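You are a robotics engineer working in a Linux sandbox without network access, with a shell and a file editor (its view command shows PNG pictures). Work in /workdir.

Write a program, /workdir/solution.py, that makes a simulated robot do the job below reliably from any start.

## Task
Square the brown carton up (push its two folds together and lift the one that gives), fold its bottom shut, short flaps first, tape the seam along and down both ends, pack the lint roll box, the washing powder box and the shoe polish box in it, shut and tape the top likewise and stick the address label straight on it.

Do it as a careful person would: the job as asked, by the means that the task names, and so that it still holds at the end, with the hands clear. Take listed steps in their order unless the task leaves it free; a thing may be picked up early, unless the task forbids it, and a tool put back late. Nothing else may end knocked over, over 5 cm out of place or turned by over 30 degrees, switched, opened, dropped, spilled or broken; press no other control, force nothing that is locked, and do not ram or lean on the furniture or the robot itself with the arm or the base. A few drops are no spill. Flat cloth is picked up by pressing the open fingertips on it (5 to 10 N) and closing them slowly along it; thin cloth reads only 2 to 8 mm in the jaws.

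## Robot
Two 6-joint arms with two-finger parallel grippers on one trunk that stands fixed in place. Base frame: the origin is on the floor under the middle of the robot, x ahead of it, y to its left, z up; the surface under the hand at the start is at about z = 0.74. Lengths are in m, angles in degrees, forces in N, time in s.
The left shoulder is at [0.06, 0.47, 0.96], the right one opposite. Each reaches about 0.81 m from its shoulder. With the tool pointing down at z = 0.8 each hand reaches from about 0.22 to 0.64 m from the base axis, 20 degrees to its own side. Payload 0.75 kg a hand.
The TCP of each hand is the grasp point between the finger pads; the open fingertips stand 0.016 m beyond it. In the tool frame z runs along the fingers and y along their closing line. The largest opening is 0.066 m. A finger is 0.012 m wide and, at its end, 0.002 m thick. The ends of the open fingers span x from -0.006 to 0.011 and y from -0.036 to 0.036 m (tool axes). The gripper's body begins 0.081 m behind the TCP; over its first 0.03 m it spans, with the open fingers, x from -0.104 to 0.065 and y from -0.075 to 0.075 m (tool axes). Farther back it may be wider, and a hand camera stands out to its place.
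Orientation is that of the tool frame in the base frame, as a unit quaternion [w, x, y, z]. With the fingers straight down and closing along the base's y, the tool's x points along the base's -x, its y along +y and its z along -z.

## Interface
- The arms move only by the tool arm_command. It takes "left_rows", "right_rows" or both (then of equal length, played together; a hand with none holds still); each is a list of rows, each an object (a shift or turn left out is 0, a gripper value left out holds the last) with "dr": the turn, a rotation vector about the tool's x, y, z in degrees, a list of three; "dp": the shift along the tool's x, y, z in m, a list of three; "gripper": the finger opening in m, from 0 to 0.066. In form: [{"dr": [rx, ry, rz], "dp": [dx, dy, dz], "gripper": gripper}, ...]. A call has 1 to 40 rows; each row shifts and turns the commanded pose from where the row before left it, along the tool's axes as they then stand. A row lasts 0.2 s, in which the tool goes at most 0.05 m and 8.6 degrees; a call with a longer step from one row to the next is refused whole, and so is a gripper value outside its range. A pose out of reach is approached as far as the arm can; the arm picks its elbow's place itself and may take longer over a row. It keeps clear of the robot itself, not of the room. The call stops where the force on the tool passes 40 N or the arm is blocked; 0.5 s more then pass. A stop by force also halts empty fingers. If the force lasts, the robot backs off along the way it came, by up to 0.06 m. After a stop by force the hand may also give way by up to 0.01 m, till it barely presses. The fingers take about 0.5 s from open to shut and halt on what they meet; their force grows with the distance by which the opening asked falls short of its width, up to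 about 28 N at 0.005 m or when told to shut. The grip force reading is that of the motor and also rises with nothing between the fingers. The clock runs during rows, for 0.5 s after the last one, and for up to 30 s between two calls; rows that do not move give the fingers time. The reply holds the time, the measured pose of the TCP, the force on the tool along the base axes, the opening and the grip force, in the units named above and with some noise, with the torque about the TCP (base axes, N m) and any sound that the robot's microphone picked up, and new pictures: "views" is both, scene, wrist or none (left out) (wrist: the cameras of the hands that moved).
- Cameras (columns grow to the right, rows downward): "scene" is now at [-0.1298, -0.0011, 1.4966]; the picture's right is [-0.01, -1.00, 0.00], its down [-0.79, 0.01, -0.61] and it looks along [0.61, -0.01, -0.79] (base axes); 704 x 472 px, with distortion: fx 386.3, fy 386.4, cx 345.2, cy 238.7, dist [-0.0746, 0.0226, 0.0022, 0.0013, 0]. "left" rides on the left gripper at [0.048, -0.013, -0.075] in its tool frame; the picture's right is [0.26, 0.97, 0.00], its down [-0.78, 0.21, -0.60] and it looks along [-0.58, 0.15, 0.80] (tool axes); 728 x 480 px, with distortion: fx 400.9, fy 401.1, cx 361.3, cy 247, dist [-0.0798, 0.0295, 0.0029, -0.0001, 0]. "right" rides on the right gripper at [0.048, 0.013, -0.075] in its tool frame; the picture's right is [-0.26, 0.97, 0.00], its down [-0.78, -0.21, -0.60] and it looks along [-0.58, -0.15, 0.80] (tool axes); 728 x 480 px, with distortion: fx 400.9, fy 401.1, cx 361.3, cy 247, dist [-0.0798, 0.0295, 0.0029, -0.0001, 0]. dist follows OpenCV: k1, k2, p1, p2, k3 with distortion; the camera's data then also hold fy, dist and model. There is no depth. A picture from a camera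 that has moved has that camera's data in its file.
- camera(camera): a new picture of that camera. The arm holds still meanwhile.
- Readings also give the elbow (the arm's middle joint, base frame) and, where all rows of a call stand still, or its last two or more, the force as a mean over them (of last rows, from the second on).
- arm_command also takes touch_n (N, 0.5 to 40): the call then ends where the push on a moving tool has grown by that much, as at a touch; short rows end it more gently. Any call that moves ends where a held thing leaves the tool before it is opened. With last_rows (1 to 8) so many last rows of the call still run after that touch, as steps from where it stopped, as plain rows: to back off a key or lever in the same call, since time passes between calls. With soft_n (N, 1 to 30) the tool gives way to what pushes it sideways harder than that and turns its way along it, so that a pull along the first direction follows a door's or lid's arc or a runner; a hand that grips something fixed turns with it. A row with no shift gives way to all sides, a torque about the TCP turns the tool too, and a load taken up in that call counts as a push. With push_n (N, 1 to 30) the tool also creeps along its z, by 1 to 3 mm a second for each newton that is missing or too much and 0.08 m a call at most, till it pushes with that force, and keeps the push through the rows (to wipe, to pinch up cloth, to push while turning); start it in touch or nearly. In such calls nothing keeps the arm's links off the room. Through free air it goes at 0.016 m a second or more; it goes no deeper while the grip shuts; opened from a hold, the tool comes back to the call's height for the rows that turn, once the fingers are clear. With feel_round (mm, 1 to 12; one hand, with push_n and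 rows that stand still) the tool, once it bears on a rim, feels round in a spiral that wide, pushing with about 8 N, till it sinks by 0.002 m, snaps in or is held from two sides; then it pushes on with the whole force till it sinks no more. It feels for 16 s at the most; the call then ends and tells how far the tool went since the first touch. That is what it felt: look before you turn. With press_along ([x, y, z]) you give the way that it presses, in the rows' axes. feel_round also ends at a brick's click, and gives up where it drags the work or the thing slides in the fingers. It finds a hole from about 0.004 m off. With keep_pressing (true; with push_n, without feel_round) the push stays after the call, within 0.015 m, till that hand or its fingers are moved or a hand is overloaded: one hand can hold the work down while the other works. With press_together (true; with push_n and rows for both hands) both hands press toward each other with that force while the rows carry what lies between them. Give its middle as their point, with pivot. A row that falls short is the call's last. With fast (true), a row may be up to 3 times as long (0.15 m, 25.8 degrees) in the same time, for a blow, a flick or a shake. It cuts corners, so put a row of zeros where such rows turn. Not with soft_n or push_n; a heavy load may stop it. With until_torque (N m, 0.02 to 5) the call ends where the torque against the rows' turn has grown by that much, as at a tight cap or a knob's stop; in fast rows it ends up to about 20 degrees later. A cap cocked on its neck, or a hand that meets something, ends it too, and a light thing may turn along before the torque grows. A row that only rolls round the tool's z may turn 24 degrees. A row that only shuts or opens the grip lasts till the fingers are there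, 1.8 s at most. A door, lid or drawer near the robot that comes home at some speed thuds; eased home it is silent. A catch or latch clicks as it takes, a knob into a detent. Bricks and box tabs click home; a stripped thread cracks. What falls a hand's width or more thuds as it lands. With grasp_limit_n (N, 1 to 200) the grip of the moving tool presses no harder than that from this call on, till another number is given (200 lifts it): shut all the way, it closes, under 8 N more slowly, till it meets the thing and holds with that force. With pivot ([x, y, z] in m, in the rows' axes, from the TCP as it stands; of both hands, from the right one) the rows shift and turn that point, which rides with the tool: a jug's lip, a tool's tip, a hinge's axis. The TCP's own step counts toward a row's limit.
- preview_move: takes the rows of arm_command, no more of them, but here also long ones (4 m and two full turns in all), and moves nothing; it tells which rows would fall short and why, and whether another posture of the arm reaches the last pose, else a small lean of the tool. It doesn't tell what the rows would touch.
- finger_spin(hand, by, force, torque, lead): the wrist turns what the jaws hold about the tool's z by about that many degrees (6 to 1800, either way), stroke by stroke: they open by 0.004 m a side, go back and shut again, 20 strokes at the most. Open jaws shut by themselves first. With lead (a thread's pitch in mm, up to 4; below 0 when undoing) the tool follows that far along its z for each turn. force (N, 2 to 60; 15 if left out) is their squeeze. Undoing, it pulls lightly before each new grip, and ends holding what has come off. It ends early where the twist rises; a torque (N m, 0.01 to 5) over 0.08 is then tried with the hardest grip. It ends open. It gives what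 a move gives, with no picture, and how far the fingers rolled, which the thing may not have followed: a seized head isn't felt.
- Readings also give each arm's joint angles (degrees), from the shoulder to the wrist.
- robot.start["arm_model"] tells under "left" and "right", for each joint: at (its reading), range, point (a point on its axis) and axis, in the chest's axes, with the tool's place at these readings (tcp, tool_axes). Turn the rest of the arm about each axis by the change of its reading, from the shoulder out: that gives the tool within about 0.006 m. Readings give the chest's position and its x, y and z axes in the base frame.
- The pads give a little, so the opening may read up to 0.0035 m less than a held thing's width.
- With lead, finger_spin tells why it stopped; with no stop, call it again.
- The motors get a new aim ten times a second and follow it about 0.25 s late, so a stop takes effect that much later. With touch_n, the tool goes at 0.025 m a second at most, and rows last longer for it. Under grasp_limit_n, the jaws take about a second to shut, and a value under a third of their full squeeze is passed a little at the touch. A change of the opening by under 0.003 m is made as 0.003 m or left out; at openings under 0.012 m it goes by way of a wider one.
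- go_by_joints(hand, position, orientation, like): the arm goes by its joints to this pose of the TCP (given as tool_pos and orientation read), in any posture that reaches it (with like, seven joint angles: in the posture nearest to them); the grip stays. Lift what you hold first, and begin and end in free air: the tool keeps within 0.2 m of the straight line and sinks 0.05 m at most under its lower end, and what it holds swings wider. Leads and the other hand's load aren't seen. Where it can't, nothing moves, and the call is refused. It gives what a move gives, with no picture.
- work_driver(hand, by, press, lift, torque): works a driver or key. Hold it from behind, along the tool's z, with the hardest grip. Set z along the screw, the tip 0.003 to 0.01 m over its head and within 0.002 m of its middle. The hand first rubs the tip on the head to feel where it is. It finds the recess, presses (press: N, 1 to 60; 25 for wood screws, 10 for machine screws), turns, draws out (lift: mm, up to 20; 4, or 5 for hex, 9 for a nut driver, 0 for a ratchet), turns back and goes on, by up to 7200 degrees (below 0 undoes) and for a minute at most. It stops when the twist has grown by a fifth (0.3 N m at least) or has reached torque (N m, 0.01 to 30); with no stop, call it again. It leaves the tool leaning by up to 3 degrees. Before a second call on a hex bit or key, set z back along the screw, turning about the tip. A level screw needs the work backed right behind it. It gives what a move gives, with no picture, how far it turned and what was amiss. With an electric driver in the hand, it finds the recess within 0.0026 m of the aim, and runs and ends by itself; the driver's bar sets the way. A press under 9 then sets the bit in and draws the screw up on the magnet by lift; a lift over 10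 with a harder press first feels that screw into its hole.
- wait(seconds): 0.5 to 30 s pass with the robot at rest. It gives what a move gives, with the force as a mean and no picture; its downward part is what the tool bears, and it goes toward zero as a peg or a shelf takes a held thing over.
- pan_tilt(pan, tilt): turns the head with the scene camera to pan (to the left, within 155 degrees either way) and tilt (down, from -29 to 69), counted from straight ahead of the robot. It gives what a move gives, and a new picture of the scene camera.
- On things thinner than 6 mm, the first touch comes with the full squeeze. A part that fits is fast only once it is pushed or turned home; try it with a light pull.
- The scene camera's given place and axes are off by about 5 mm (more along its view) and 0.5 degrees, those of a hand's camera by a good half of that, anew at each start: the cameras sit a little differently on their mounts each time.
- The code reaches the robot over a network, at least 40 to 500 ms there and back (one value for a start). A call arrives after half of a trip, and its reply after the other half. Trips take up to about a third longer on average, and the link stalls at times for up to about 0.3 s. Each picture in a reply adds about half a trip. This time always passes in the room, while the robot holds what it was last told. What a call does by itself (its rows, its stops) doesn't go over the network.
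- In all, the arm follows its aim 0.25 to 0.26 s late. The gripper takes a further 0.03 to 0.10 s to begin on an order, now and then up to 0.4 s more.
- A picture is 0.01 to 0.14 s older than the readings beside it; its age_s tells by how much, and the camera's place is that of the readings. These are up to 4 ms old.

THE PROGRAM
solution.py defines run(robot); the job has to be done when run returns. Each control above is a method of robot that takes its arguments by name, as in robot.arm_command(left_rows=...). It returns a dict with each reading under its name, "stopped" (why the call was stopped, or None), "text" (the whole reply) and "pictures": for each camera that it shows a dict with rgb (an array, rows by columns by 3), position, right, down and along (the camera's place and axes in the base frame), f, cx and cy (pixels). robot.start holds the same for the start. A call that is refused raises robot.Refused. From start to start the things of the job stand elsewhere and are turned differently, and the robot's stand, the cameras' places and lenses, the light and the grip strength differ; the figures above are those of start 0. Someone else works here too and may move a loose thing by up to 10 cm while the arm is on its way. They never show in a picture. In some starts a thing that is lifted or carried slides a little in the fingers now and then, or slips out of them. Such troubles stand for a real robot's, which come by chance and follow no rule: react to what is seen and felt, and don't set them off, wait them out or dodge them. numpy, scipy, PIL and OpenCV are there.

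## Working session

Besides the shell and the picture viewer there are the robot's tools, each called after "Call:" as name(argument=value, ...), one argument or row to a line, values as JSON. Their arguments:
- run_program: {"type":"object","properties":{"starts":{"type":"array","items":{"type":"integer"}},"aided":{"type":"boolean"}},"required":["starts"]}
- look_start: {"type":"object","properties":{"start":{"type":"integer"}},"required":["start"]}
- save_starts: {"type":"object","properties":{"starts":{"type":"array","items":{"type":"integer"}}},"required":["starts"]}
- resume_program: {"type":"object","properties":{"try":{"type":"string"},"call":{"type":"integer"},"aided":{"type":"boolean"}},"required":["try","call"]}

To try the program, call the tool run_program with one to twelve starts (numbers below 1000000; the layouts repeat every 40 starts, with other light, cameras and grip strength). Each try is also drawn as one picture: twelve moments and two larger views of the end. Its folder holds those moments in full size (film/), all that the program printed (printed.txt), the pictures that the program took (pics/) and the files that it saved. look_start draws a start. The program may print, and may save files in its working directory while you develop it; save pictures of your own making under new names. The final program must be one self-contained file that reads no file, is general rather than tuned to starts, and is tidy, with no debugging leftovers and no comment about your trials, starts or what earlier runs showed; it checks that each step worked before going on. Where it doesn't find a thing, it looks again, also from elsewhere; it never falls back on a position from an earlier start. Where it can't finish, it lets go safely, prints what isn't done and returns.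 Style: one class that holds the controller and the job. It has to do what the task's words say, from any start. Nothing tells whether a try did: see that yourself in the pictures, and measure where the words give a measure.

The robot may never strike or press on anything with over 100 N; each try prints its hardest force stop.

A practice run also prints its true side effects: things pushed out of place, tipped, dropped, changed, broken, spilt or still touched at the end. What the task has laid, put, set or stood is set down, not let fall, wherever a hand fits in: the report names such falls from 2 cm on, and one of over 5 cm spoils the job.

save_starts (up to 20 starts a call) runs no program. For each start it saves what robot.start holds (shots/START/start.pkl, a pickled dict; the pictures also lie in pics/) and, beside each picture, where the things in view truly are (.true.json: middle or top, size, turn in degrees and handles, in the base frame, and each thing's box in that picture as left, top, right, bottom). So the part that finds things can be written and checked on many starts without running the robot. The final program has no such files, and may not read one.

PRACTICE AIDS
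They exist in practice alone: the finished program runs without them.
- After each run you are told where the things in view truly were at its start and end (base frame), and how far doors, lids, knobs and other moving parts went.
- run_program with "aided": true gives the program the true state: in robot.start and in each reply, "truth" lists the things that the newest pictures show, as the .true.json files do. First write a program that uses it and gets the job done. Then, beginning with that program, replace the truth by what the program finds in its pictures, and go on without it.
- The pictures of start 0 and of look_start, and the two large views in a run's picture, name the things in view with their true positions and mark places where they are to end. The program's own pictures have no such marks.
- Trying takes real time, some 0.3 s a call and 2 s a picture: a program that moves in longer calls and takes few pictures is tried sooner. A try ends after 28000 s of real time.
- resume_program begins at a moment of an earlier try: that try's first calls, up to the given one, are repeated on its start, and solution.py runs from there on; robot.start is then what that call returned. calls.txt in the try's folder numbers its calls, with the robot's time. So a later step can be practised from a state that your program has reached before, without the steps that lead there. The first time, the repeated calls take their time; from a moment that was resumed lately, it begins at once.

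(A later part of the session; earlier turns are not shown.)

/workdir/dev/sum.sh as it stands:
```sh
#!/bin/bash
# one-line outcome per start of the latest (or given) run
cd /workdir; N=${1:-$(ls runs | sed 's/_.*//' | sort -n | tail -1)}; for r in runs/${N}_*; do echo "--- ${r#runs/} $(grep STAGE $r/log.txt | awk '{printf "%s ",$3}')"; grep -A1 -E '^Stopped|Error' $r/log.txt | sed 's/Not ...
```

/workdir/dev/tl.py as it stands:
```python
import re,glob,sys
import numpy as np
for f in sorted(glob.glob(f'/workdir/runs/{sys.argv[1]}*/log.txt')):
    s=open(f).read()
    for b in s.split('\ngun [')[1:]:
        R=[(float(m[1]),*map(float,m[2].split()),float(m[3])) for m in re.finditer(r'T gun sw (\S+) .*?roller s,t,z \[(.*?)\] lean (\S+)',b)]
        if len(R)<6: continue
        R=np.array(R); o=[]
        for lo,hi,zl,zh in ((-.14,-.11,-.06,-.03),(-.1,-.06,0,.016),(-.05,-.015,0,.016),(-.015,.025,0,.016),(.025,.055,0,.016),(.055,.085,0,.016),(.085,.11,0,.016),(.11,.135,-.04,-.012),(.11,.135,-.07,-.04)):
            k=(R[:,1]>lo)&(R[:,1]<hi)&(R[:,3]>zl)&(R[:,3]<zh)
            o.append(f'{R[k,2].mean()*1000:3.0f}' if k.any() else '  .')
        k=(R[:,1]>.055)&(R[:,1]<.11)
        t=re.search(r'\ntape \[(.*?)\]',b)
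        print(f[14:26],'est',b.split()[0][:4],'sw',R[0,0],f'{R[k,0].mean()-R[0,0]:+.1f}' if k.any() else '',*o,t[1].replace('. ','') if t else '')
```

Call:
run_program(
  starts=[71,73,74,75,77,78],
  aided=true,
)

```text
start 71: the program ran to its end; ended at 696 s after 347 calls; force stops 0; side effects: none; picture: runs/182_start71/film.png
truly, at the start (base frame, m): brown carton middle [0.311, -0.043, 0.742], turned -63.0 degrees; lint roll box middle [0.362, 0.263, 0.763], turned -115.0 degrees; brown carton inside top [0.271, -0.063, 0.818], turned -63.0 degrees; washing powder box middle [0.587, 0.008, 0.76], turned 146.0 degrees; shoe polish box middle [0.594, -0.18, 0.758], turned 145.0 degrees; address label middle [0.526, 0.194, 0.815], turned -63.0 degrees; brown carton left top flap middle [0.371, 0.027, 0.748], turned to 0.0 degrees (shut 90.0, open 0.0); brown carton left wall middle [0.295, -0.011, 0.748], turned to 2.0 degrees (shut 90.0, open 0.0); brown carton front top flap middle [0.39, -0.003, 0.742], turned to 0.0 degrees (shut 90.0, open 0.0); brown carton front bottom flap middle [0.231, -0.082, 0.742], turned to 0.0 degrees (shut 90.0, open 0.0); brown carton left bottom flap middle [0.219, -0.049, 0.748], turned to 0.0 degrees (shut 90.0, open 0.0); brown carton back bottom flap middle [0.298, -0.217, 0.751], turned to 0.0 degrees (shut 90.0, open 0.0); brown carton back wall middle [0.378, -0.177, 0.751], turned to 178.0 degrees (shut 90.0, open 0.0); label feeder middle [0.549, 0.206, 0.777], turned -63.0 degrees; brown carton back top flap middle [0.457, -0.137, 0.751], turned to 0.0 degrees (shut 90.0, open 0.0); red tape gun middle [0.497, -0.319, 0.769], turned 2.0 degrees
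truly, at the end (base frame, m): brown carton middle [0.276, -0.046, 0.866], turned -52.0 degrees; lint roll box middle [0.362, 0.263, 0.763], turned -115.0 degrees; brown carton inside top [0.337, 0.002, 0.911], turned -52.0 degrees; washing powder box middle [0.587, 0.008, 0.76], turned 146.0 degrees; shoe polish box middle [0.594, -0.18, 0.758], turned 145.0 degrees; address label middle [0.526, 0.194, 0.815], turned -63.0 degrees; twin castor middle [0.585, 0.533, 0.784], turned -90.0 degrees; castor block middle [0.545, 0.58, 0.753], turned -90.0 degrees
truly, parts that move: brown carton left top flap turns from 90 (shut) to 0 (open) degrees: 0 at the start, -0.1 to 0 on the way, -0 at the end; brown carton left wall turns from 90 (shut) to 0 (open) degrees: 2 at the start, 2 to 135 on the way, 88.6 at the end; brown carton front top flap turns from 90 (shut) to 0 (open) degrees: 0 at the start, -3.7 to 2.5 on the way, 0.2 at the end; brown carton front bottom flap turns from 90 (shut) to 0 (open) degrees: 0 at the start, -1.5 to 90.7 on the way, 90.3 at the end; brown carton left bottom flap turns from 90 (shut) to 0 (open) degrees: 0 at the start, -12.6 to 98 on the way, 90 at the end; brown carton back bottom flap turns from 90 (shut) to 0 (open) degrees: 0 at the start, -13.2 to 90.3 on the way, 90.3 at the end; brown carton back wall turns from 90 (shut) to 0 (open) degrees: 178 at the start, 45 to 178 on the way, 91.4 at the end; brown carton back top flap turns from 90 (shut) to 0 (open) degrees: 0 at the start, -1.2 to 4.9 on the way, 1 at the end

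start 73: the program ran to its end; ended at 142 s after 90 calls; force stops 0; side effects: none; picture: runs/182_start73/film.png
truly, at the start (base frame, m): lint roll box middle [0.343, 0.286, 0.763], turned -127.0 degrees; brown carton inside top [0.276, 0.096, 0.818], turned -86.0 degrees; washing powder box middle [0.532, 0.054, 0.76], turned 56.0 degrees; shoe polish box middle [0.566, 0.193, 0.758], turned -140.0 degrees; address label middle [0.504, 0.33, 0.815], turned -65.0 degrees; brown carton back wall middle [0.332, -0.05, 0.751], turned to 178.0 degrees (shut 90.0, open 0.0); brown carton back bottom flap middle [0.244, -0.057, 0.751], turned to 0.0 degrees (shut 90.0, open 0.0); brown carton front bottom flap middle [0.232, 0.093, 0.742], turned to 0.0 degrees (shut 90.0, open 0.0); brown carton back top flap middle [0.421, -0.043, 0.751], turned to 0.0 degrees (shut 90.0, open 0.0); brown carton left wall middle [0.318, 0.135, 0.748], turned to 2.0 degrees (shut 90.0, open 0.0); brown carton left bottom flap middle [0.233, 0.128, 0.748], turned to 0.0 degrees (shut 90.0, open 0.0); brown carton front top flap middle [0.409, 0.106, 0.742], turned to 0.0 degrees (shut 90.0, open 0.0); brown carton left top flap middle [0.403, 0.141, 0.748], turned to 0.0 degrees (shut 90.0, open 0.0); twin castor middle [0.455, 0.582, 0.784], turned -90.0 degrees; label feeder middle [0.528, 0.341, 0.777], turned -65.0 degrees; twin castor middle [0.535, 0.582, 0.784], turned -90.0 degrees
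truly, at the end (base frame, m): brown carton middle [0.321, 0.1, 0.742], turned -86.0 degrees; lint roll box middle [0.343, 0.286, 0.763], turned -127.0 degrees; brown carton inside top [0.276, 0.096, 0.818], turned -86.0 degrees; washing powder box middle [0.532, 0.054, 0.76], turned 56.0 degrees; shoe polish box middle [0.566, 0.193, 0.758], turned -140.0 degrees; address label middle [0.504, 0.33, 0.815], turned -65.0 degrees; twin castor middle [0.455, 0.582, 0.784], turned -90.0 degrees; twin castor middle [0.455, 0.659, 0.784], turned -90.0 degrees; twin castor middle [0.535, 0.582, 0.784], turned -90.0 degrees; twin castor middle [0.535, 0.658, 0.784], turned -90.0 degrees; castor block middle [0.495, 0.63, 0.753], turned -90.0 degrees; label feeder middle [0.528, 0.341, 0.777], turned -65.0 degrees; red tape gun middle [0.424, -0.266, 0.769], turned 5.0 degrees
truly, parts that move: brown carton back wall turns from 90 (shut) to 0 (open) degrees: 178 at the start, 178 to 178 on the way, 178 at the end; brown carton back bottom flap turns from 90 (shut) to 0 (open) degrees: 0 at the start, 0 to 0 on the way, 0 at the end; brown carton front bottom flap turns from 90 (shut) to 0 (open) degrees: 0 at the start, 0 to 0 on the way, 0 at the end; brown carton back top flap turns from 90 (shut) to 0 (open) degrees: 0 at the start, 0 to 0 on the way, 0 at the end; brown carton left wall turns from 90 (shut) to 0 (open) degrees: 2 at the start, 2 to 2 on the way, 2 at the end; brown carton left bottom flap turns from 90 (shut) to 0 (open) degrees: 0 at the start, 0 to 0 on the way, 0 at the end; brown carton front top flap turns from 90 (shut) to 0 (open) degrees: 0 at the start, 0 to 0 on the way, 0 at the end; brown carton left top flap turns from 90 (shut) to 0 (open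) degrees: 0 at the start, 0 to 0 on the way, 0 at the end

start 74: the program ran to its end; ended at 1760 s after 884 calls; force stops 2, the hardest at 40 N; side effects: none; picture: runs/182_start74/film.png
truly, at the start (base frame, m): brown carton middle [0.314, -0.068, 0.742], turned -83.0 degrees; lint roll box middle [0.526, 0.053, 0.763], turned 11.0 degrees; brown carton inside top [0.269, -0.074, 0.818], turned -83.0 degrees; washing powder box middle [0.566, -0.092, 0.76], turned 40.0 degrees; shoe polish box middle [0.583, -0.235, 0.758], turned 48.0 degrees; address label middle [0.517, 0.241, 0.815], turned -101.0 degrees; brown carton back top flap middle [0.42, -0.206, 0.751], turned to 0.0 degrees (shut 90.0, open 0.0); red tape gun middle [0.466, -0.409, 0.769], turned -2.0 degrees; brown carton back wall middle [0.332, -0.217, 0.751], turned to 178.0 degrees (shut 90.0, open 0.0); brown carton left top flap middle [0.394, -0.023, 0.748], turned to 0.0 degrees (shut 90.0, open 0.0); brown carton left wall middle [0.309, -0.033, 0.748], turned to 2.0 degrees (shut 90.0, open 0.0); brown carton front top flap middle [0.402, -0.057, 0.742], turned to 0.0 degrees (shut 90.0, open 0.0); brown carton left bottom flap middle [0.225, -0.044, 0.748], turned to 0.0 degrees (shut 90.0, open 0.0); brown carton back bottom flap middle [0.244, -0.228, 0.751], turned to 0.0 degrees (shut 90.0, open 0.0); label feeder middle [0.542, 0.236, 0.777], turned -101.0 degrees; brown carton front bottom flap middle [0.225, -0.079, 0.742], turned to 0.0 degrees (shut 90.0, open 0.0)
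truly, at the end (base frame, m): brown carton middle [0.438, -0.088, 0.792], turned -45.0 degrees; address label middle [0.401, -0.126, 0.845], turned -134.0 degrees; twin castor middle [0.505, 0.482, 0.784], turned -90.0 degrees; twin castor middle [0.505, 0.558, 0.784], turned -90.0 degrees; red tape gun middle [0.46, -0.415, 0.769], turned -5.0 degrees; twin castor middle [0.585, 0.482, 0.784], turned -90.0 degrees; twin castor middle [0.585, 0.558, 0.784], turned -90.0 degrees; castor block middle [0.545, 0.53, 0.753], turned -90.0 degrees; brown carton back top flap middle [0.357, -0.171, 0.843], turned to 90.2 degrees (shut 90.0, open 0.0); brown carton back wall middle [0.33, -0.198, 0.792], turned to 90.2 degrees (shut 90.0, open 0.0)
truly, parts that move: brown carton back top flap turns from 90 (shut) to 0 (open) degrees: 0 at the start, -1.2 to 91.1 on the way, 90.2 at the end; brown carton back wall turns from 90 (shut) to 0 (open) degrees: 178 at the start, 45 to 178 on the way, 90.2 at the end; brown carton left top flap turns from 90 (shut) to 0 (open) degrees: 0 at the start, -13.3 to 105.2 on the way, 90 at the end; brown carton left wall turns from 90 (shut) to 0 (open) degrees: 2 at the start, 2 to 135 on the way, 89.8 at the end; brown carton front top flap turns from 90 (shut) to 0 (open) degrees: 0 at the start, -95.1 to 90.3 on the way, 90.3 at the end; brown carton left bottom flap turns from 90 (shut) to 0 (open) degrees: 0 at the start, -13.2 to 105.8 on the way, 89.9 at the end; brown carton back bottom flap turns from 90 (shut) to 0 (open) degrees: 0 at the start, -21.7 to 90.3 on the way, 90.2 at the end; brown carton front bottom flap turns from 90 (shut) to 0 (open) degrees: 0 at the start, -1.1 to 90.8 on the way, 90 at the end

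start 75: the program ran to its end; ended at 1829 s after 880 calls; force stops 0; side effects: none; picture: runs/182_start75/film.png
truly, at the start (base frame, m): brown carton middle [0.404, 0.035, 0.742], turned -86.0 degrees; lint roll box middle [0.592, 0.161, 0.763], turned -117.0 degrees; brown carton inside top [0.359, 0.031, 0.818], turned -86.0 degrees; washing powder box middle [0.599, -0.039, 0.76], turned -170.0 degrees; shoe polish box middle [0.611, -0.177, 0.758], turned 54.0 degrees; address label middle [0.585, 0.316, 0.815], turned -119.0 degrees; brown carton back bottom flap middle [0.327, -0.121, 0.751], turned to 0.0 degrees (shut 90.0, open 0.0); brown carton back wall middle [0.415, -0.115, 0.751], turned to 178.0 degrees (shut 90.0, open 0.0); brown carton front bottom flap middle [0.315, 0.028, 0.742], turned to 0.0 degrees (shut 90.0, open 0.0); brown carton left bottom flap middle [0.316, 0.063, 0.748], turned to 0.0 degrees (shut 90.0, open 0.0); brown carton back top flap middle [0.504, -0.108, 0.751], turned to 0.0 degrees (shut 90.0, open 0.0); brown carton left wall middle [0.401, 0.07, 0.748], turned to 2.0 degrees (shut 90.0, open 0.0); brown carton front top flap middle [0.492, 0.041, 0.742], turned to 0.0 degrees (shut 90.0, open 0.0); brown carton left top flap middle [0.486, 0.076, 0.748], turned to 0.0 degrees (shut 90.0, open 0.0); label feeder middle [0.608, 0.303, 0.777], turned -119.0 degrees; red tape gun middle [0.514, -0.323, 0.769], turned 6.0 degrees
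truly, at the end (base frame, m): brown carton middle [0.439, -0.023, 0.792], turned -39.0 degrees; address label middle [0.405, -0.059, 0.845], turned -130.0 degrees; twin castor middle [0.555, 0.532, 0.784], turned -90.0 degrees; twin castor middle [0.555, 0.608, 0.784], turned -90.0 degrees; twin castor middle [0.635, 0.532, 0.784], turned -90.0 degrees; red tape gun middle [0.503, -0.323, 0.769], turned 6.0 degrees; twin castor middle [0.635, 0.608, 0.784], turned -90.0 degrees; castor block middle [0.595, 0.58, 0.753], turned -90.0 degrees
truly, parts that move: brown carton back bottom flap turns from 90 (shut) to 0 (open) degrees: 0 at the start, -19.7 to 90.3 on the way, 90.1 at the end; brown carton back wall turns from 90 (shut) to 0 (open) degrees: 178 at the start, 45 to 178 on the way, 91.1 at the end; brown carton front bottom flap turns from 90 (shut) to 0 (open) degrees: 0 at the start, -1.8 to 90.6 on the way, 90 at the end; brown carton left bottom flap turns from 90 (shut) to 0 (open) degrees: 0 at the start, -14.6 to 96.3 on the way, 89.8 at the end; brown carton back top flap turns from 90 (shut) to 0 (open) degrees: 0 at the start, -1.7 to 90.7 on the way, 90.2 at the end; brown carton left wall turns from 90 (shut) to 0 (open) degrees: 2 at the start, 2 to 135 on the way, 88.9 at the end; brown carton front top flap turns from 90 (shut) to 0 (open) degrees: 0 at the start, -80.5 to 90.3 on the way, 90.3 at the end; brown carton left top flap turns from 90 (shut) to 0 (open) degrees: 0 at the start, -14.1 to 98.7 on the way, 90 at the end

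start 77: the program ran to its end; ended at 1686 s after 875 calls; force stops 0; side effects: none; picture: runs/182_start77/film.png
truly, at the start (base frame, m): lint roll box middle [0.406, 0.278, 0.763], turned 1.0 degrees; brown carton inside top [0.275, 0.06, 0.818], turned -76.0 degrees; washing powder box middle [0.591, 0.02, 0.76], turned 13.0 degrees; shoe polish box middle [0.569, -0.127, 0.758], turned 63.0 degrees; address label middle [0.567, 0.342, 0.815], turned -109.0 degrees; brown carton left top flap middle [0.392, 0.126, 0.748], turned to 0.0 degrees (shut 90.0, open 0.0); label feeder middle [0.592, 0.334, 0.777], turned -109.0 degrees; brown carton front top flap middle [0.404, 0.093, 0.742], turned to 0.0 degrees (shut 90.0, open 0.0); brown carton left wall middle [0.31, 0.105, 0.748], turned to 2.0 degrees (shut 90.0, open 0.0); brown carton left bottom flap middle [0.227, 0.084, 0.748], turned to 0.0 degrees (shut 90.0, open 0.0); brown carton front bottom flap middle [0.232, 0.049, 0.742], turned to 0.0 degrees (shut 90.0, open 0.0); twin castor middle [0.505, 0.582, 0.784], turned -90.0 degrees; brown carton back top flap middle [0.441, -0.053, 0.751], turned to 0.0 degrees (shut 90.0, open 0.0); brown carton back wall middle [0.355, -0.074, 0.751], turned to 178.0 degrees (shut 90.0, open 0.0); twin castor middle [0.585, 0.582, 0.784], turned -90.0 degrees; red tape gun middle [0.45, -0.317, 0.769], turned -1.0 degrees
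truly, at the end (base frame, m): brown carton middle [0.434, -0.026, 0.792], turned -42.0 degrees; address label middle [0.4, -0.062, 0.845], turned -132.0 degrees; twin castor middle [0.505, 0.582, 0.784], turned -90.0 degrees; twin castor middle [0.505, 0.658, 0.784], turned -90.0 degrees; twin castor middle [0.585, 0.582, 0.784], turned -90.0 degrees; red tape gun middle [0.443, -0.315, 0.769], turned -1.0 degrees; twin castor middle [0.585, 0.658, 0.784], turned -90.0 degrees; castor block middle [0.545, 0.63, 0.753], turned -90.0 degrees; label feeder middle [0.593, 0.333, 0.777], turned -109.0 degrees
truly, parts that move: brown carton left top flap turns from 90 (shut) to 0 (open) degrees: 0 at the start, -13.7 to 100.7 on the way, 90 at the end; brown carton front top flap turns from 90 (shut) to 0 (open) degrees: 0 at the start, -79.7 to 90.3 on the way, 90.3 at the end; brown carton left wall turns from 90 (shut) to 0 (open) degrees: 2 at the start, 2 to 135 on the way, 88.9 at the end; brown carton left bottom flap turns from 90 (shut) to 0 (open) degrees: 0 at the start, -13.5 to 103.2 on the way, 89.7 at the end; brown carton front bottom flap turns from 90 (shut) to 0 (open) degrees: 0 at the start, -0.6 to 91 on the way, 90 at the end; brown carton back top flap turns from 90 (shut) to 0 (open) degrees: 0 at the start, -1.4 to 90.7 on the way, 90.2 at the end; brown carton back wall turns from 90 (shut) to 0 (open) degrees: 178 at the start, 45 to 178 on the way, 91.1 at the end; brown carton back bottom flap turns from 90 (shut) to 0 (open) degrees: 0 at the start, -8.5 to 90.3 on the way, 90 at the end

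start 78: the program ran to its end; ended at 1597 s after 861 calls; force stops 0; side effects: none; picture: runs/182_start78/film.png
truly, at the start (base frame, m): brown carton middle [0.311, 0.009, 0.742], turned -90.0 degrees; lint roll box middle [0.567, 0.164, 0.763], turned -3.0 degrees; brown carton inside top [0.266, 0.009, 0.818], turned -90.0 degrees; washing powder box middle [0.566, -0.037, 0.76], turned -118.0 degrees; shoe polish box middle [0.557, -0.166, 0.758], turned 153.0 degrees; address label middle [0.462, 0.321, 0.815], turned -66.0 degrees; brown carton back wall middle [0.31, -0.141, 0.751], turned to 178.0 degrees (shut 90.0, open 0.0); brown carton back top flap middle [0.399, -0.141, 0.751], turned to 0.0 degrees (shut 90.0, open 0.0); brown carton back bottom flap middle [0.221, -0.14, 0.751], turned to 0.0 degrees (shut 90.0, open 0.0); brown carton left wall middle [0.311, 0.044, 0.748], turned to 2.0 degrees (shut 90.0, open 0.0); brown carton front top flap middle [0.4, 0.009, 0.742], turned to 0.0 degrees (shut 90.0, open 0.0); brown carton left bottom flap middle [0.226, 0.045, 0.748], turned to 0.0 degrees (shut 90.0, open 0.0); brown carton left top flap middle [0.396, 0.044, 0.748], turned to 0.0 degrees (shut 90.0, open 0.0); brown carton front bottom flap middle [0.222, 0.01, 0.742], turned to 0.0 degrees (shut 90.0, open 0.0); red tape gun middle [0.429, -0.339, 0.769], turned 0.0 degrees; label feeder middle [0.486, 0.331, 0.777], turned -66.0 degrees
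truly, at the end (base frame, m): address label middle [0.406, -0.087, 0.845], turned -131.0 degrees; twin castor middle [0.505, 0.533, 0.784], turned -90.0 degrees; twin castor middle [0.505, 0.609, 0.784], turned -90.0 degrees; red tape gun middle [0.423, -0.339, 0.769], turned 0.0 degrees; twin castor middle [0.585, 0.533, 0.784], turned -90.0 degrees; twin castor middle [0.585, 0.609, 0.784], turned -90.0 degrees; label feeder middle [0.486, 0.331, 0.777], turned -66.0 degrees; castor block middle [0.545, 0.58, 0.753], turned -90.0 degrees
truly, parts that move: brown carton back wall turns from 90 (shut) to 0 (open) degrees: 178 at the start, 45 to 178 on the way, 90.9 at the end; brown carton back top flap turns from 90 (shut) to 0 (open) degrees: 0 at the start, -1.5 to 90.3 on the way, 90.2 at the end; brown carton back bottom flap turns from 90 (shut) to 0 (open) degrees: 0 at the start, -24.1 to 90.3 on the way, 90 at the end; brown carton left wall turns from 90 (shut) to 0 (open) degrees: 2 at the start, 2 to 135 on the way, 89.1 at the end; brown carton front top flap turns from 90 (shut) to 0 (open) degrees: 0 at the start, -82.5 to 90.3 on the way, 90.3 at the end; brown carton left bottom flap turns from 90 (shut) to 0 (open) degrees: 0 at the start, -13.4 to 98.3 on the way, 89.7 at the end; brown carton left top flap turns from 90 (shut) to 0 (open) degrees: 0 at the start, -14.3 to 99.1 on the way, 90 at the end; brown carton front bottom flap turns from 90 (shut) to 0 (open) degrees: 0 at the start, -1.3 to 90.7 on the way, 90.1 at the end
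```

```bash
cd /workdir; dev/sum.sh; python dev/tl.py 182; for r in runs/182_*; do grep -h "^steer" $r/log.txt | awk '{printf "%d/%.1f%s ",$4*1000,$5,($6=="True"?"":"H")} END {print ""}'; done
```

```text
--- 182_start71 86 148 162 250 
Stopped: the tape gun is lost. 
find_fallen_gun < restore_gun < tape < work
GUN DROPPED ['heard: snap', 'heard: thud']
== mark 345 FAILED t=690
--- 182_start73 86 
Stopped: there is no room to square the carton. 
squaring_place < make_room < square_up < work
== mark 86 FAILED t=126
--- 182_start74 86 146 160 250 324 375 664 755 832 883 
tape [1. 1. 1. 1.]
tape [1. 1. 1. 1.]
--- 182_start75 86 130 143 242 316 438 655 746 824 880 
tape [1. 1. 1. 1.]
tape [1. 1. 1. 1.]
--- 182_start77 86 171 185 274 351 427 653 743 819 875 
tape [1. 1. 1. 1.]
tape [1. 1. 1. 1.]
--- 182_start78 86 168 181 269 343 435 626 722 799 860 
tape [1. 1. 1. 1.]
tape [1. 1. 1. 1.]
182_start71/ est 33.5 sw 33.0 +2.4   .   4   1   3   6   6   .   .   . 
182_start74/ est 35.3 sw 35.0 +1.8   .   0   2   4   5   4   .   .   . 1111.
182_start74/ est 35.4 sw 34.9 +1.7   .   1   5   6   4   5   .   .   . 1111.
182_start75/ est 31.9 sw 31.0 +2.4   .  -2  -1   1   3   8   .   .   . 1111.
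182_start75/ est 33.9 sw 32.9 +3.0   .   0   3   3   5   6   .   .   . 1111.
182_start77/ est 34.9 sw 34.0 +4.1   .  -1   2   4   8   9   .   .   . 1111.
182_start77/ est 34.8 sw 34.5 +3.1   .   3   0   4   7   7   .   .   . 1111.
182_start78/ est 34.1 sw 32.8 +1.8   .  -4   4   2   5   6   .   .   . 1111.
182_start78/ est 33.8 sw 32.1 +2.1   .   0   2   1   7   7   .   .   . 1111.
4/0.5 0/0.5 2/0.5 4/0.5 0/0.6 

-2/0.5 -1/0.5 0/0.4 1/0.5 -2/0.7H -2/0.5 0/0.5 2/0.5 0/0.5 -2/0.5H 
-1/0.5 -1/0.4 -1/0.4 3/0.5 2/0.6 -1/0.5 2/0.5 1/0.5 2/0.6 0/0.5 
-3/0.5 -2/0.5 2/0.5 4/0.5 2/0.6 0/0.6 -2/0.6 2/0.5 3/0.5 4/0.7 
-4/0.5 4/0.5 2/0.4 5/0.6 0/0.6 -2/0.5H 0/0.5 -1/0.5 6/0.5 2/0.6 
```

```bash
cd /workdir; sed -n '/STAGE4/,$p' runs/182_start71/log.txt | cut -c1-190 | sed -E 's/ C \[.*\] / /; s/grip \[[^]]*\]//'; cut -c1-200 runs/182_start73/log.txt
```

```text
== mark 250 STAGE4 t=481
least swing 34
refine gun [ 0.497 -0.324  1.395] [ 0.    -0.003 -0.536] 0.490731875766791
pinch 0.022
== mark 265 raised t=504
stayed [  0.383  -0.088 140.525  -3.246  90.     90.     90.     90.   ] 0.3580957541850575
#268 T KB=90 carton:[0.333, -0.143, 0.866] y-40 t90 fB=90 lB=90 lw=89 rB=96
gun [33.552  0.78   1.449 -0.022 -0.006] 0.4025492043736031
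#271 T gun sw 33.0 play -0.0  roller s,t,z [-0.162 -0.014  0.041] lean 15 -40.0 90 w0.0218 N23 F4.5,-8.4 e [ 0  0 -2]
== mark 271 ready t=516
#273 r [ 0.562 -0.218  1.065] e[ 2 -1 -2] F[-2 -4 -7] w0.023 q[ 14  29  55  37  81 -30] heard: rip
lead 0.00320737985148794 0.002155072744888631
#274 r [ 0.558 -0.212  1.107] e[ 4 -4 -1] F[-4 -4 -4] w0.023 q[ 14  30  44  36  87 -22] heard: rip
lead 0.013047434163173822 0.005623377198121587
lead 0.02144525494922302 0.006480634982818312
lead 0.020561602400640897 0.006431857260990548
lead 0.022254015026700803 0.0018524587570805107
lead 0.02327079130379043 0.0022309779375562777
lead -0.004209724430614947 -0.009912677409633641
lead -0.004209724430614947 -0.009912677409633641
#280 r [ 0.537 -0.196  1.11 ] e[-2  0  9] F[8 3 7] w0.022 q[ 19  25  50  30  83 -23] heard: rip
steer -0.088 0.009 0.004 0.48 True
#281 T gun sw 33.6 play 1.9  roller s,t,z [-0.088  0.004  0.011] lean 20 -40.0 90 w0.022 N23 F-5.1,7.3 e [-2  0  9]
lead -0.0010422730884900575 -0.008216287355313684
#282 r [ 0.491 -0.156  1.115] e[-2  3  4] F[6 2 6] w0.022 q[ 27  16  62  25  75 -18] heard: rip, rip
steer -0.035 0.01 0.0 0.48 True
#283 T gun sw 33.8 play 2.5  roller s,t,z [-0.036  0.001  0.01 ] lean 17 -40.0 90 w0.0221 N23 F-3.7,5.8 e [-2  3  4]
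== mark 283 half t=538
stayed [  0.383  -0.088 140.63   -2.746  90.     90.     90.     90.   ] 0.298380236882268
#290 T KB=90 carton:[0.333, -0.142, 0.866] y-40 t90 fB=90 lB=90 lw=89 rB=96
lead -0.0035481360287305517 -0.003915759982011852
#291 r [ 0.431 -0.107  1.129] e[0 2 3] F[6 3 7] w0.022 q[42 10 68  7 69 -7] heard: rip
steer 0 0.012 0.002 0.49 True
#292 T gun sw 34.0 play 2.7  roller s,t,z [0.004 0.003 0.011] lean 6 -40.0 90 w0.0222 N23 F-2.4,7.2 e [0 2 3]
lead -0.000628328214923459 -0.0024379342758976408
#293 r [ 0.353 -0.04   1.136] e[-3  1  1] F[-2 -6  1] w0.022 q[ 64  11  66 -21  72  11] heard: rip
steer 0.04 0.005 0.004 0.5 True
#294 T gun sw 35.1 play 1.1  roller s,t,z [0.038 0.006 0.011] lean -13 -40.0 90 w0.0217 N22 F-2.8,1.3 e [-3  1  1]
lead -0.002995666278304008 -0.0014298340627094952
#295 r [0.294 0.008 1.127] e[-1  0  3] F[ 0 -7 -1] w0.022 q[ 78  19  60 -38  80  19] heard: rip, rip
steer 0.065 -0.008 0.0 0.55 True
#296 T gun sw 35.4 play 0.1  roller s,t,z [0.064 0.006 0.011] lean -27 -40.0 90 w0.0218 N23 F-4.7,-1.1 e [-1  0  3]
== mark 296 edge t=561
lead -0.0002458946539474428 -0.0033437583322138698
#297 r [0.207 0.061 1.095] e[-2  1  2] F[ 2 -9 -3] w0.022 q[ 94  32  53 -58  89  25] heard: rip, rip
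lead -0.0006107346042893533 -0.002439866860148965
lead 0.00043426381633133673 -0.002564619636303944
lead 0.008268399656915889 -0.012356124430712878
#302 r [0.157 0.094 1.032] e[-4  1  0] F[-4  7 -2] w0.024 q[101  49  45 -74  97  24] heard: rip
#303 r [0.157 0.093 1.002] e[-4  1 -4] F[-3  3 -1] w0.024 q[101  50  49 -74  95  29] heard: rip
#305 r [ 0.542 -0.247  1.168] e[-2  0  3] F[-7 -2 -8] w0.022 q[ 15  10  66  28  68 -34] heard: snap
GUN DROPPED ['heard: snap', 'heard: thud']
== mark 310 DROPPED t=600
fallen ((array([ 0.408, -0.203, 39.423]), 180), np.float64(0.09513269540130578)) ((array([ 0.408, -0.203, 39.493]), 180), np.float64(0.0323983038521577)) ((array([ 0.384, -0.176, 38.704]), 0
#316 T KB=90 carton:[0.276, -0.046, 0.866] y-52 t90 fB=90 gun:[0.316, -0.034, 1.08] y-41 t90 lB=90 lw=89 rB=96
fallen ((array([ 0.408, -0.203, 39.493]), 180), np.float64(0.03241004625048895)) ((array([ 0.408, -0.203, 39.334]), 180), np.float64(0.032126621950568535)) ((array([ 0.384, -0.176, 38.704]),
#317 T KB=90 carton:[0.276, -0.046, 0.866] y-52 t90 fB=90 gun:[0.316, -0.034, 1.08] y-41 t90 lB=90 lw=89 rB=96
fallen ((array([ 0.408, -0.203, 39.425]), 180), np.float64(0.031171862092594434)) ((array([ 0.384, -0.175, 39.096]), 0), np.float64(0.0)) ((array([   0.264,   -0.316, -141.517]), 0), np.floa
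#318 T KB=90 carton:[0.276, -0.046, 0.866] y-52 t90 fB=90 gun:[0.316, -0.034, 1.08] y-41 t90 lB=90 lw=89 rB=96
fallen ((array([ 0.408, -0.204, 39.292]), 180), np.float64(0.09802272070585956)) ((array([ 0.39 , -0.217, 39.984]), 180), np.float64(0.07548343516244803)) ((array([ 0.385, -0.177, 38.891]), 
#319 T KB=90 carton:[0.276, -0.046, 0.866] y-52 t90 fB=90 gun:[0.316, -0.034, 1.08] y-41 t90 lB=90 lw=89 rB=96
fallen ((array([ 0.402, -0.216, 41.315]), 180), np.float64(0.1737225893768117)) ((array([ 0.635, -0.139, 54.772]), 180), np.float64(0.09465912807082272)) ((array([ 0.62 , -0.125, 54.259]), 9
#325 T KB=90 carton:[0.276, -0.046, 0.866] y-52 t90 fB=90 gun:[0.41, -0.202, 0.767] y41 t176 lB=90 lw=89 rB=96
fallen ((array([   0.275,   -0.332, -139.092]), 0), np.float64(0.018665743132536473)) ((array([ 0.399, -0.18 , 41.085]), 0), np.float64(0.0)) ((array([   0.285,   -0.325, -138.626]), 0), np.
#330 T KB=90 carton:[0.276, -0.046, 0.866] y-52 t90 fB=90 gun:[0.41, -0.202, 0.767] y41 t176 lB=90 lw=89 rB=96
fallen ((array([ 0.412, -0.203, 39.928]), 180), np.float64(0.1809276725556548)) ((array([ 0.666, -0.112, 51.907]), 180), np.float64(0.09342119867401599)) ((array([ 0.649, -0.092, 52.818]), 9
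#335 T KB=90 carton:[0.276, -0.046, 0.866] y-52 t90 fB=90 gun:[0.41, -0.202, 0.767] y41 t176 lB=90 lw=89 rB=96
fallen ((array([ 0.641, -0.134, 53.665]), 180), np.float64(0.09263142287357982)) ((array([   0.529,   -0.215, -134.404]), -90), np.float64(0.042530417216826724)) ((array([ 0.674, -0.103, 47.
#340 T KB=90 carton:[0.276, -0.046, 0.866] y-52 t90 fB=90 gun:[0.41, -0.202, 0.767] y41 t176 lB=90 lw=89 rB=96
fallen
#345 T KB=90 carton:[0.276, -0.046, 0.866] y-52 t90 fB=90 gun:[0.41, -0.202, 0.767] y41 t176 lB=90 lw=89 rB=96
Stopped: the tape gun is lost. Not done: tape the bottom, turn it over, pack the boxes, fold the top, tape the top, stick the label on
find_fallen_gun < restore_gun < tape < work
== mark 345 FAILED t=690
err gun 1,1,0 labe 0,-1,-0 flat 0,0,2 lint 1,-1,-1 wash -1,-1,2 shoe -1,-1,-0
== mark 86 STAGE1 t=126
Stopped: there is no room to square the carton. Not done: square the carton up, stand it up, fold the bottom, tape the bottom, turn it over, pack the boxes, fold the top, tape the top, stick the label
squaring_place < make_room < square_up < work
== mark 86 FAILED t=126
```

View /workdir/runs/182_start71/film.png

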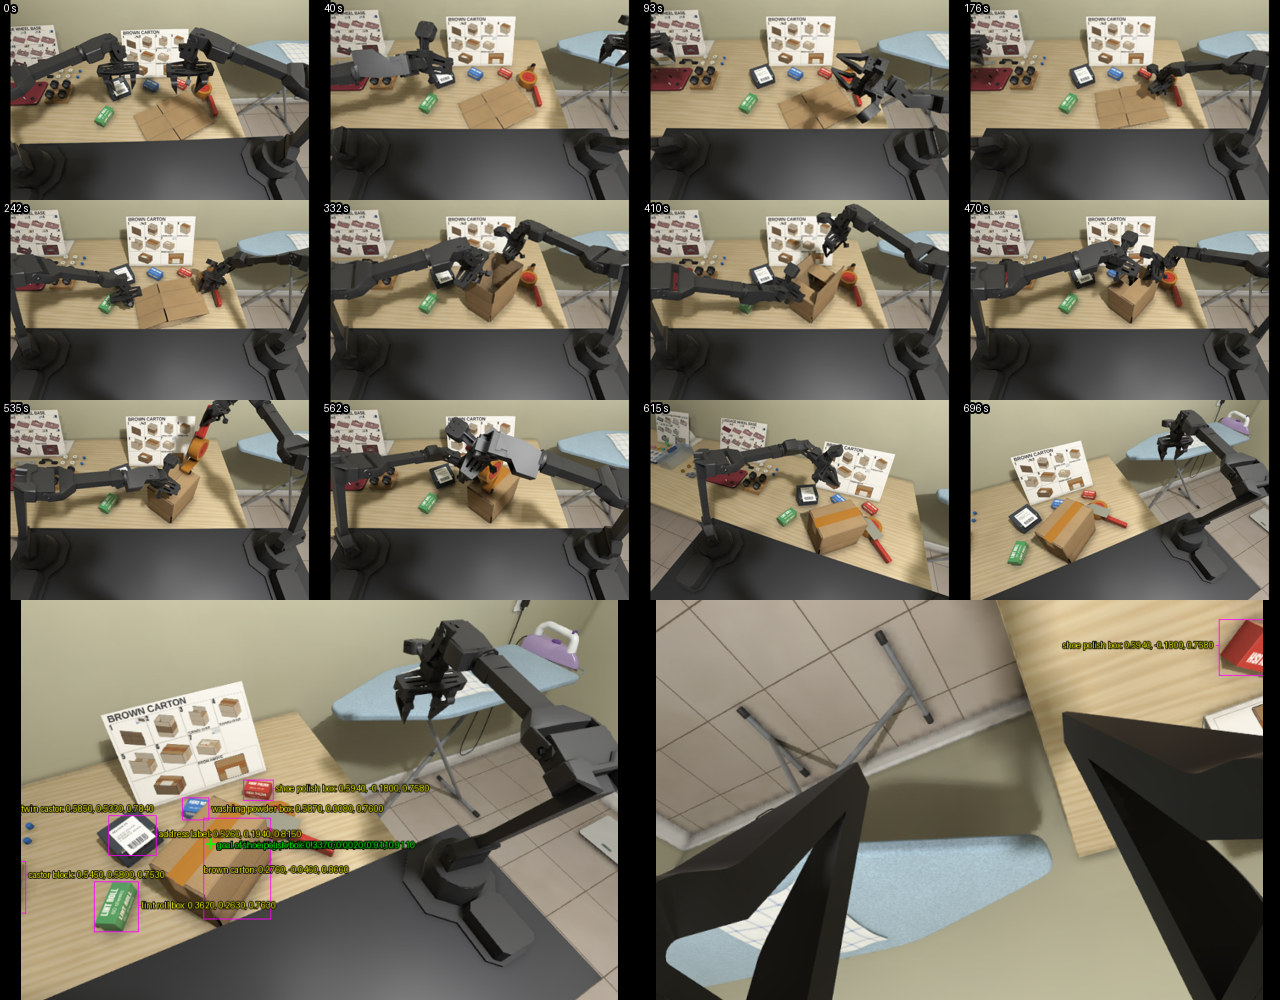

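```bash
cd /workdir; sed -n '303,314p' runs/182_start71/calls.txt | paste -s; cat src/e_look.py; awk '/^def (gun_model|lying_gun|coverage|best_fit|outline|find_gun|gun_fits)\(/,/^$/' src/*.py; grep -n "^def " src/c_things.py | cut -c1-100
```

```text
303 575.5 s arm_command	304 578.7 s arm_command	305 585.8 s arm_command	306 588.6 s arm_command	307 592.4 s arm_command	308 597.2 s arm_command	309 598.1 s go_by_joints	310 599.9 s arm_command	311 601.5 s arm_command	312 603.0 s arm_command	313 604.0 s arm_command	314 610.3 s arm_command

    # Looking

    def look(self, camera="scene", head=(0, 55)):
        view = corrected(self.shoot(camera, head if camera == "scene" else None), self.error[camera])
        view["colour"] = log_colour(view["rgb"]) - self.wood[camera]
        return view

    def screened(self, view):
        """The view with the standing carton noted as hiding what lies behind it."""
        return view if self.carton is None else {**view, "screens": view["screens"] + carton_model(self.height, self.lower)(self.carton)[0]}

    def find_flat(self, view):
        guesses = candidates(view, "card", TABLE + 0.01, FLAT, np.arange(45, 136, 5))
        return best_fit([fit([view], flat_model, guess, (0.02, 0.02, 6), "card") for guess in guesses], 0.12)

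    def find_box(self, view, name):
        """A box on the table: its middle and the heading of its long side."""
        (colour, size), fits = GOODS[name], []
        for x, y, _ in candidates(view, colour, TABLE + size[2] / 2, size + 0.01, np.arange(0, 180, 15), 4):
            if self.apart((x, y, 0), "gun"):
                rough = [fit([view], box_model(size), (x, y, yaw), (0.012, 0.012, 14), colour, scales=(1, 0.4, 0.15))
                         for yaw in range(0, 180, 20)]
                fits.append(fit([view], box_model(size), best_fit(rough, -1), (0.005, 0.005, 8), colour))
        return best_fit(fits, 0.2)

    def find_label(self, view):
        fits = []
        for guess in candidates(view, "white", TABLE + LABEL_HEIGHT, LABEL, np.arange(-60, 61, 10), 6):
            place, quality = fit([view], label_model, guess, (0.015, 0.015, 12), "white")
            feeder = np.array([vec(*place[:2], TABLE + LABEL_HEIGHT) + turn(Z, place[2]) @ vec(x, y, 0)
                               for x in (0, 0.03, 0.06) for y in (-0.048, 0.048)])
            if sample(likeness(view, "dark"), project(view, feeder)).mean() > 0.5:
                fits.append((place, quality))
        return best_fit(fits, 0.3)

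    def find_gun(self, view):
        hubs = candidates(view, "red", TABLE + 0.053, (0.064, 0.064), [0], 4)
        rough = [fit([view], gun_model(0), (*(hub - turn(Z, yaw) @ ROLL)[:2], yaw), (0.01, 0.01, 10), "gun", scales=(1, 0.4))
                 for hub in hubs for yaw in range(-45, 61, 15)]
        guess = best_fit(rough, 0.1)
        return None if guess is None else best_fit([fit([view], gun_model(0), guess, (0.005, 0.005, 4), "gun")], 0.2)

    def find_fallen_gun(self):
        """The place and the lie of the gun, however it has landed."""
        for view in map(self.screened, self.views([self.gun_home, self.dangling(90)[0]], ["right"])):
            fits, handles = [], candidates(view, "red", TABLE + 0.035, (0.126, 0.026), np.arange(0, 180, 10))
            for (x, y, yaw), lie, way in itertools.product(handles, LIES, (0, -180)):
                guess = vec(x, y, yaw + way) - lying_gun((0, 0, yaw + way), lie)[1] @ HANDLE * (1, 1, 0)
                place, quality = fit([view], gun_model(lie), guess, (0.012, 0.012, 8), "gun")
                origin, axes = lying_gun(place, lie)
                roll = disc(origin + axes @ ROLL, axes, 0.035)
                not_wood = np.abs(sample(view["colour"], project(view, roll))[:, :2]).sum(1) > 0.15
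                fits.append(((place, lie), quality * np.mean(not_wood & in_sight(view, roll)) - 0.03 * (lie % 180 > 0)))
            log("fallen", *sorted(fits, key=lambda f: -f[1])[:3]); self.say("red tape gun")
            if best_fit(fits, 0.2):
                return best_fit(fits, 0.2)
        raise Failed("the tape gun is lost")

    def apart(self, spot, *names):
        """Whether a spot on the table lies outside the named things."""
        return clearance([on_table(spot, (0.01, 0.01, 0.01))], self.blocks_of(*names)) > 0.005

    def blocks_of(self, *names):
        return [box for key, box in self.obstacles.items() if key.startswith(names)]

    def note(self, name, place):
        self.things[name] = place
        self.obstacles.update({f"{name} {k}": box for k, box in enumerate(blocks(name, place))})

    def forget(self, name):
        self.obstacles = {key: box for key, box in self.obstacles.items() if not key.startswith(name)}

    def overlooking(self, hand, spot):
        """Postures in which the hand's camera looks down on a spot of the table, the steepest first."""
        for slant, roll in itertools.product((0, 15, 30), range(0, 360, 45)):
            sight = heading(azimuth(spot - shoulder(hand))) * sin(slant) - Z * cos(slant)
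            pose = at(vec(*spot[:2], TABLE) - 0.33 * sight, frame(sight, x=heading(roll)) @ turn(Y, 36), CAMERA)
            yield from (q for q in inverse(hand, pose) if self.ease(hand, q[None]) > 0.6)

    def views(self, spots=(), hands=HANDS):
        """Pictures of the table from ever more places, also from over the spots; only the given hands move for them."""
        yield self.look()
        self.rest(*hands)
        for head in ((0, 55), (20, 48), (-25, 48)):
            yield self.look(head=head)
        stations = [(hand, self.overlooking(hand, spot)) for spot in spots for hand in reversed(hands)]
        for hand, postures in stations + [(hand, [q]) for hand in hands for q in SURVEY[[7, 4, 1]]]:
            q = next((q for q in postures if self.room(hand, [q], OPEN)[0] > 0.03), None)
            if q is not None and len(self.held[hand]) == 0:
                self.travel(hand, q, OPEN)
                view = self.look(hand)
                self.rest(hand)
                yield view

    def locate(self, *names):
        """Finds things on the table afresh."""
        missing = list(names)
        for view in map(self.screened, self.views([self.things[name] for name in names if name in self.things])):
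            for name in list(missing):
                place = self.find_box(view, name) if name in GOODS else getattr(self, "find_" + name)(view)
                if place is not None and in_sight(view, np.concatenate(MODELS[name][0](place)[0])).mean() > 0.6:
                    self.note(name, place)
                    missing.remove(name)
            if not missing:
                return
        raise Failed("not found: " + ", ".join(missing))

    def refine(self, name, *cameras):
        """Measures a thing from close by; false if it is no longer where it was."""
        (model, colour, least), before = MODELS[name], self.things[name]
        views = [self.screened(self.look(camera)) for camera in cameras]
        fits = [fit(views, model, before + 0.012 * shift, (0.012, 0.012, 10), colour) for shift in (NONE, X, -X, Y, -Y)]
        place = best_fit([(place, quality - 2 * np.linalg.norm((place - before)[:2])) for place, quality in fits], least)
        log("refine", name, place, place is not None and place - before, max(quality for _, quality in fits))
        if place is not None:
            self.note(name, place)
        return place is not None
def outline(view, faces):
    mask = np.zeros(view["rgb"].shape[:2], np.uint8)
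    for face in faces:
        ring = np.linspace(face, np.roll(face, -1, 0), 3, endpoint=False, axis=1).reshape(-1, 3)
        cv2.fillPoly(mask, [np.round(project(view, ring) * 16).astype(np.int32)], 1, shift=4)
    return mask.astype(np.float32)

def coverage(view, faces, colour):
    """The share of a thing's outside that shows its colour, as far as that is in sight; a face seen edge on doesn't count."""
    faces = np.array(faces)
    centres, normals = faces.mean(1), np.array([unit(np.cross(face[1] - face[0], face[2] - face[1])) for face in faces])
    facing = np.sign(((centres - centres.mean(0)) * normals).sum(1)) * ((view["place"] - centres) * normals).sum(1) > 0.1
    points = np.concatenate([(k * faces + (1 - k) * centres[:, None])[facing].reshape(-1, 3) for k in (0.3, 0.8)])
    seen = in_sight(view, points)
    shades = {"colour": sample(view["colour"], project(view, points))}
    return likeness(shades, colour)[seen].sum() / max(seen.sum(), 0.4 * len(seen), 1)

def best_fit(fits, least):
    place, quality = max(fits, key=lambda found: found[1], default=(None, 0))
    return place if quality > least else None

def lying_gun(p, lie):
    """The origin and axes of the gun on the table; its lie is its roll from hub up."""
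    pitch, height = LIES[lie]
    return vec(p[0], p[1], TABLE + height), turn(Z, p[2]) @ turn(Y, -pitch) @ turn(X, lie)

def gun_model(lie):
    return lambda p: gun_shape(*lying_gun(p, lie))

34:def blocks(name, place):
38:def box_model(size):
45:def flat_model(p):
53:def tube_model(p):
63:def hanging_label(tip, yaw):
78:def label_model(p, height=LABEL_HEIGHT):
84:def gun_shape(origin, axes):
96:def lying_gun(p, lie):
102:def gun_model(lie):
106:def gun_in_hand(p):
112:def carton_faces(centre, along, across, up, upper, lower):
127:def carton_model(height, lower):
```

```bash
cd /workdir; for m in fit_carton find_carton enclose lift_across shutting_place; do sed -n "/    def $m(/,/^\$/p" src/*.py; done; cat src/f_boxes.py | sed -n 1,400p | awk '/    def (make_room|squaring_place|clear|squaring_cost|room_needed|free_place)/,/^$/' | head -5; grep -n "    def " src/f_boxes.py src/g_square.py | cut -c1-120
```

```text
    def fit_carton(self, view, search=False):
        spread = 0.02, 0.02, 10, 2 if self.lower else 12, 8, 8, 8, 8
        place, quality = fit_card(view, carton_model(self.height, self.lower), [self.carton], spread, search)
        return np.r_[place[:4], self.carton[4:]], quality

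    def find_carton(self):
        """Measures the carton with the arms out of the way, and searches for it if need be."""
        self.rest(*HANDS)
        for view in self.views():
            place, quality = self.fit_carton(view, search=True)
            log("carton", place, quality); self.say()
            if quality > 0.18:
                self.carton = place
                return self.enclose()
        raise Failed("the carton is lost from sight")

    def enclose(self):
        self.obstacles["carton"] = bounds(carton_model(self.height, self.lower)(self.carton)[0], self.carton[2])

    def lift_across(self, goal):
        self.get_ready(lambda: self.each_hand(self.lifting(goal)), 0)
        stages = self.lifting(goal)
        self.together(*stages[:2])
        self.settle(*HANDS, within=0.004)
        self.together(*stages[2:6], step=0.008, angle=4); self.peek()
        self.together(*stages[6:], step=0.008); self.peek()
        self.carton[:3] = goal
        self.enclose()

    def shutting_place(self):
        room = [clearance(self.blocks_of("gun", "label"), [on_table(place, (2 * LONG, 2 * SHORT, 0.1)),
                                                           on_table(place, (0.36, 0.07, 0.1))]) for place in SHUTTING]
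        return SHUTTING[np.minimum(room, 0.035).argmax()]

    def clear(self, zones):
        """Takes the boxes out of the zones; false if one stays more than a little inside."""
        for _ in range(8):
            if not any(self.move_box(name, (zones, None), ([], LEANS)) for name in self.boxes_in(zones)):
                break
src/f_boxes.py:4:    def sliding(self, name, goal, hand, spot):
src/f_boxes.py:16:    def plan_slide(self, name, goal):
src/f_boxes.py:27:    def slide(self, name, goal):
src/f_boxes.py:48:    def look_again(self, name, hand=None):
src/f_boxes.py:55:    def holding(self, place, grip, lift=0.0):
src/f_boxes.py:60:    def box_grips(self, name, place, leans=LEANS, least=0.001, zones=()):
src/f_boxes.py:70:    def plan_carry(self, name, choices, ignore=()):
src/f_boxes.py:84:    def lies_well(self, name, place, zones, leans, spare=0.0):
src/f_boxes.py:89:    def parking(self, name, zones, leans):
src/f_boxes.py:103:    def sliding_place(self, name, zones, leans):
src/f_boxes.py:116:    def take_box(self, name, hand, grip, path):
src/f_boxes.py:139:    def let_go(self, hand, opening=OPEN, away=0.06 * Z):
src/f_boxes.py:145:    def carry_box(self, name, hand, grip, goal, lift, path):
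src/f_boxes.py:153:    def move_box(self, name, *demands):
src/f_boxes.py:167:    def boxes_in(self, zones):
src/f_boxes.py:172:    def clear(self, zones):
src/g_square.py:4:    def shutting_place(self):
src/g_square.py:9:    def at_folds(self, place, gap=0.0, lift=0.0, angle=0.0, push=0.0):
src/g_square.py:18:    def at_corners(self, tube, gap=0.0, lift=0.0, effort=0.0):
src/g_square.py:29:    def opening_paths(self, place):
src/g_square.py:32:    def raising_paths(self, tube, goal):
src/g_square.py:35:    def squarable(self, place):
src/g_square.py:42:    def squaring_zones(self, place):
src/g_square.py:48:    def squaring_place(self, bother, fixed):
src/g_square.py:65:    def make_room(self):
src/g_square.py:80:    def open_up(self, push):
src/g_square.py:96:        def fold(stages, down=0.0):
src/g_square.py:114:    def enclose_tube(self):
src/g_square.py:117:    def tube_stayed(self):
src/g_square.py:127:    def find_tube(self):
src/g_square.py:140:    def overbend(self, end):
src/g_square.py:144:        def stages():
src/g_square.py:165:    def square_up(self):
src/g_square.py:183:    def standing_path(self, tube):
src/g_square.py:189:        def hold(point, yaw, pitch):
src/g_square.py:199:    def stand_up(self):
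```

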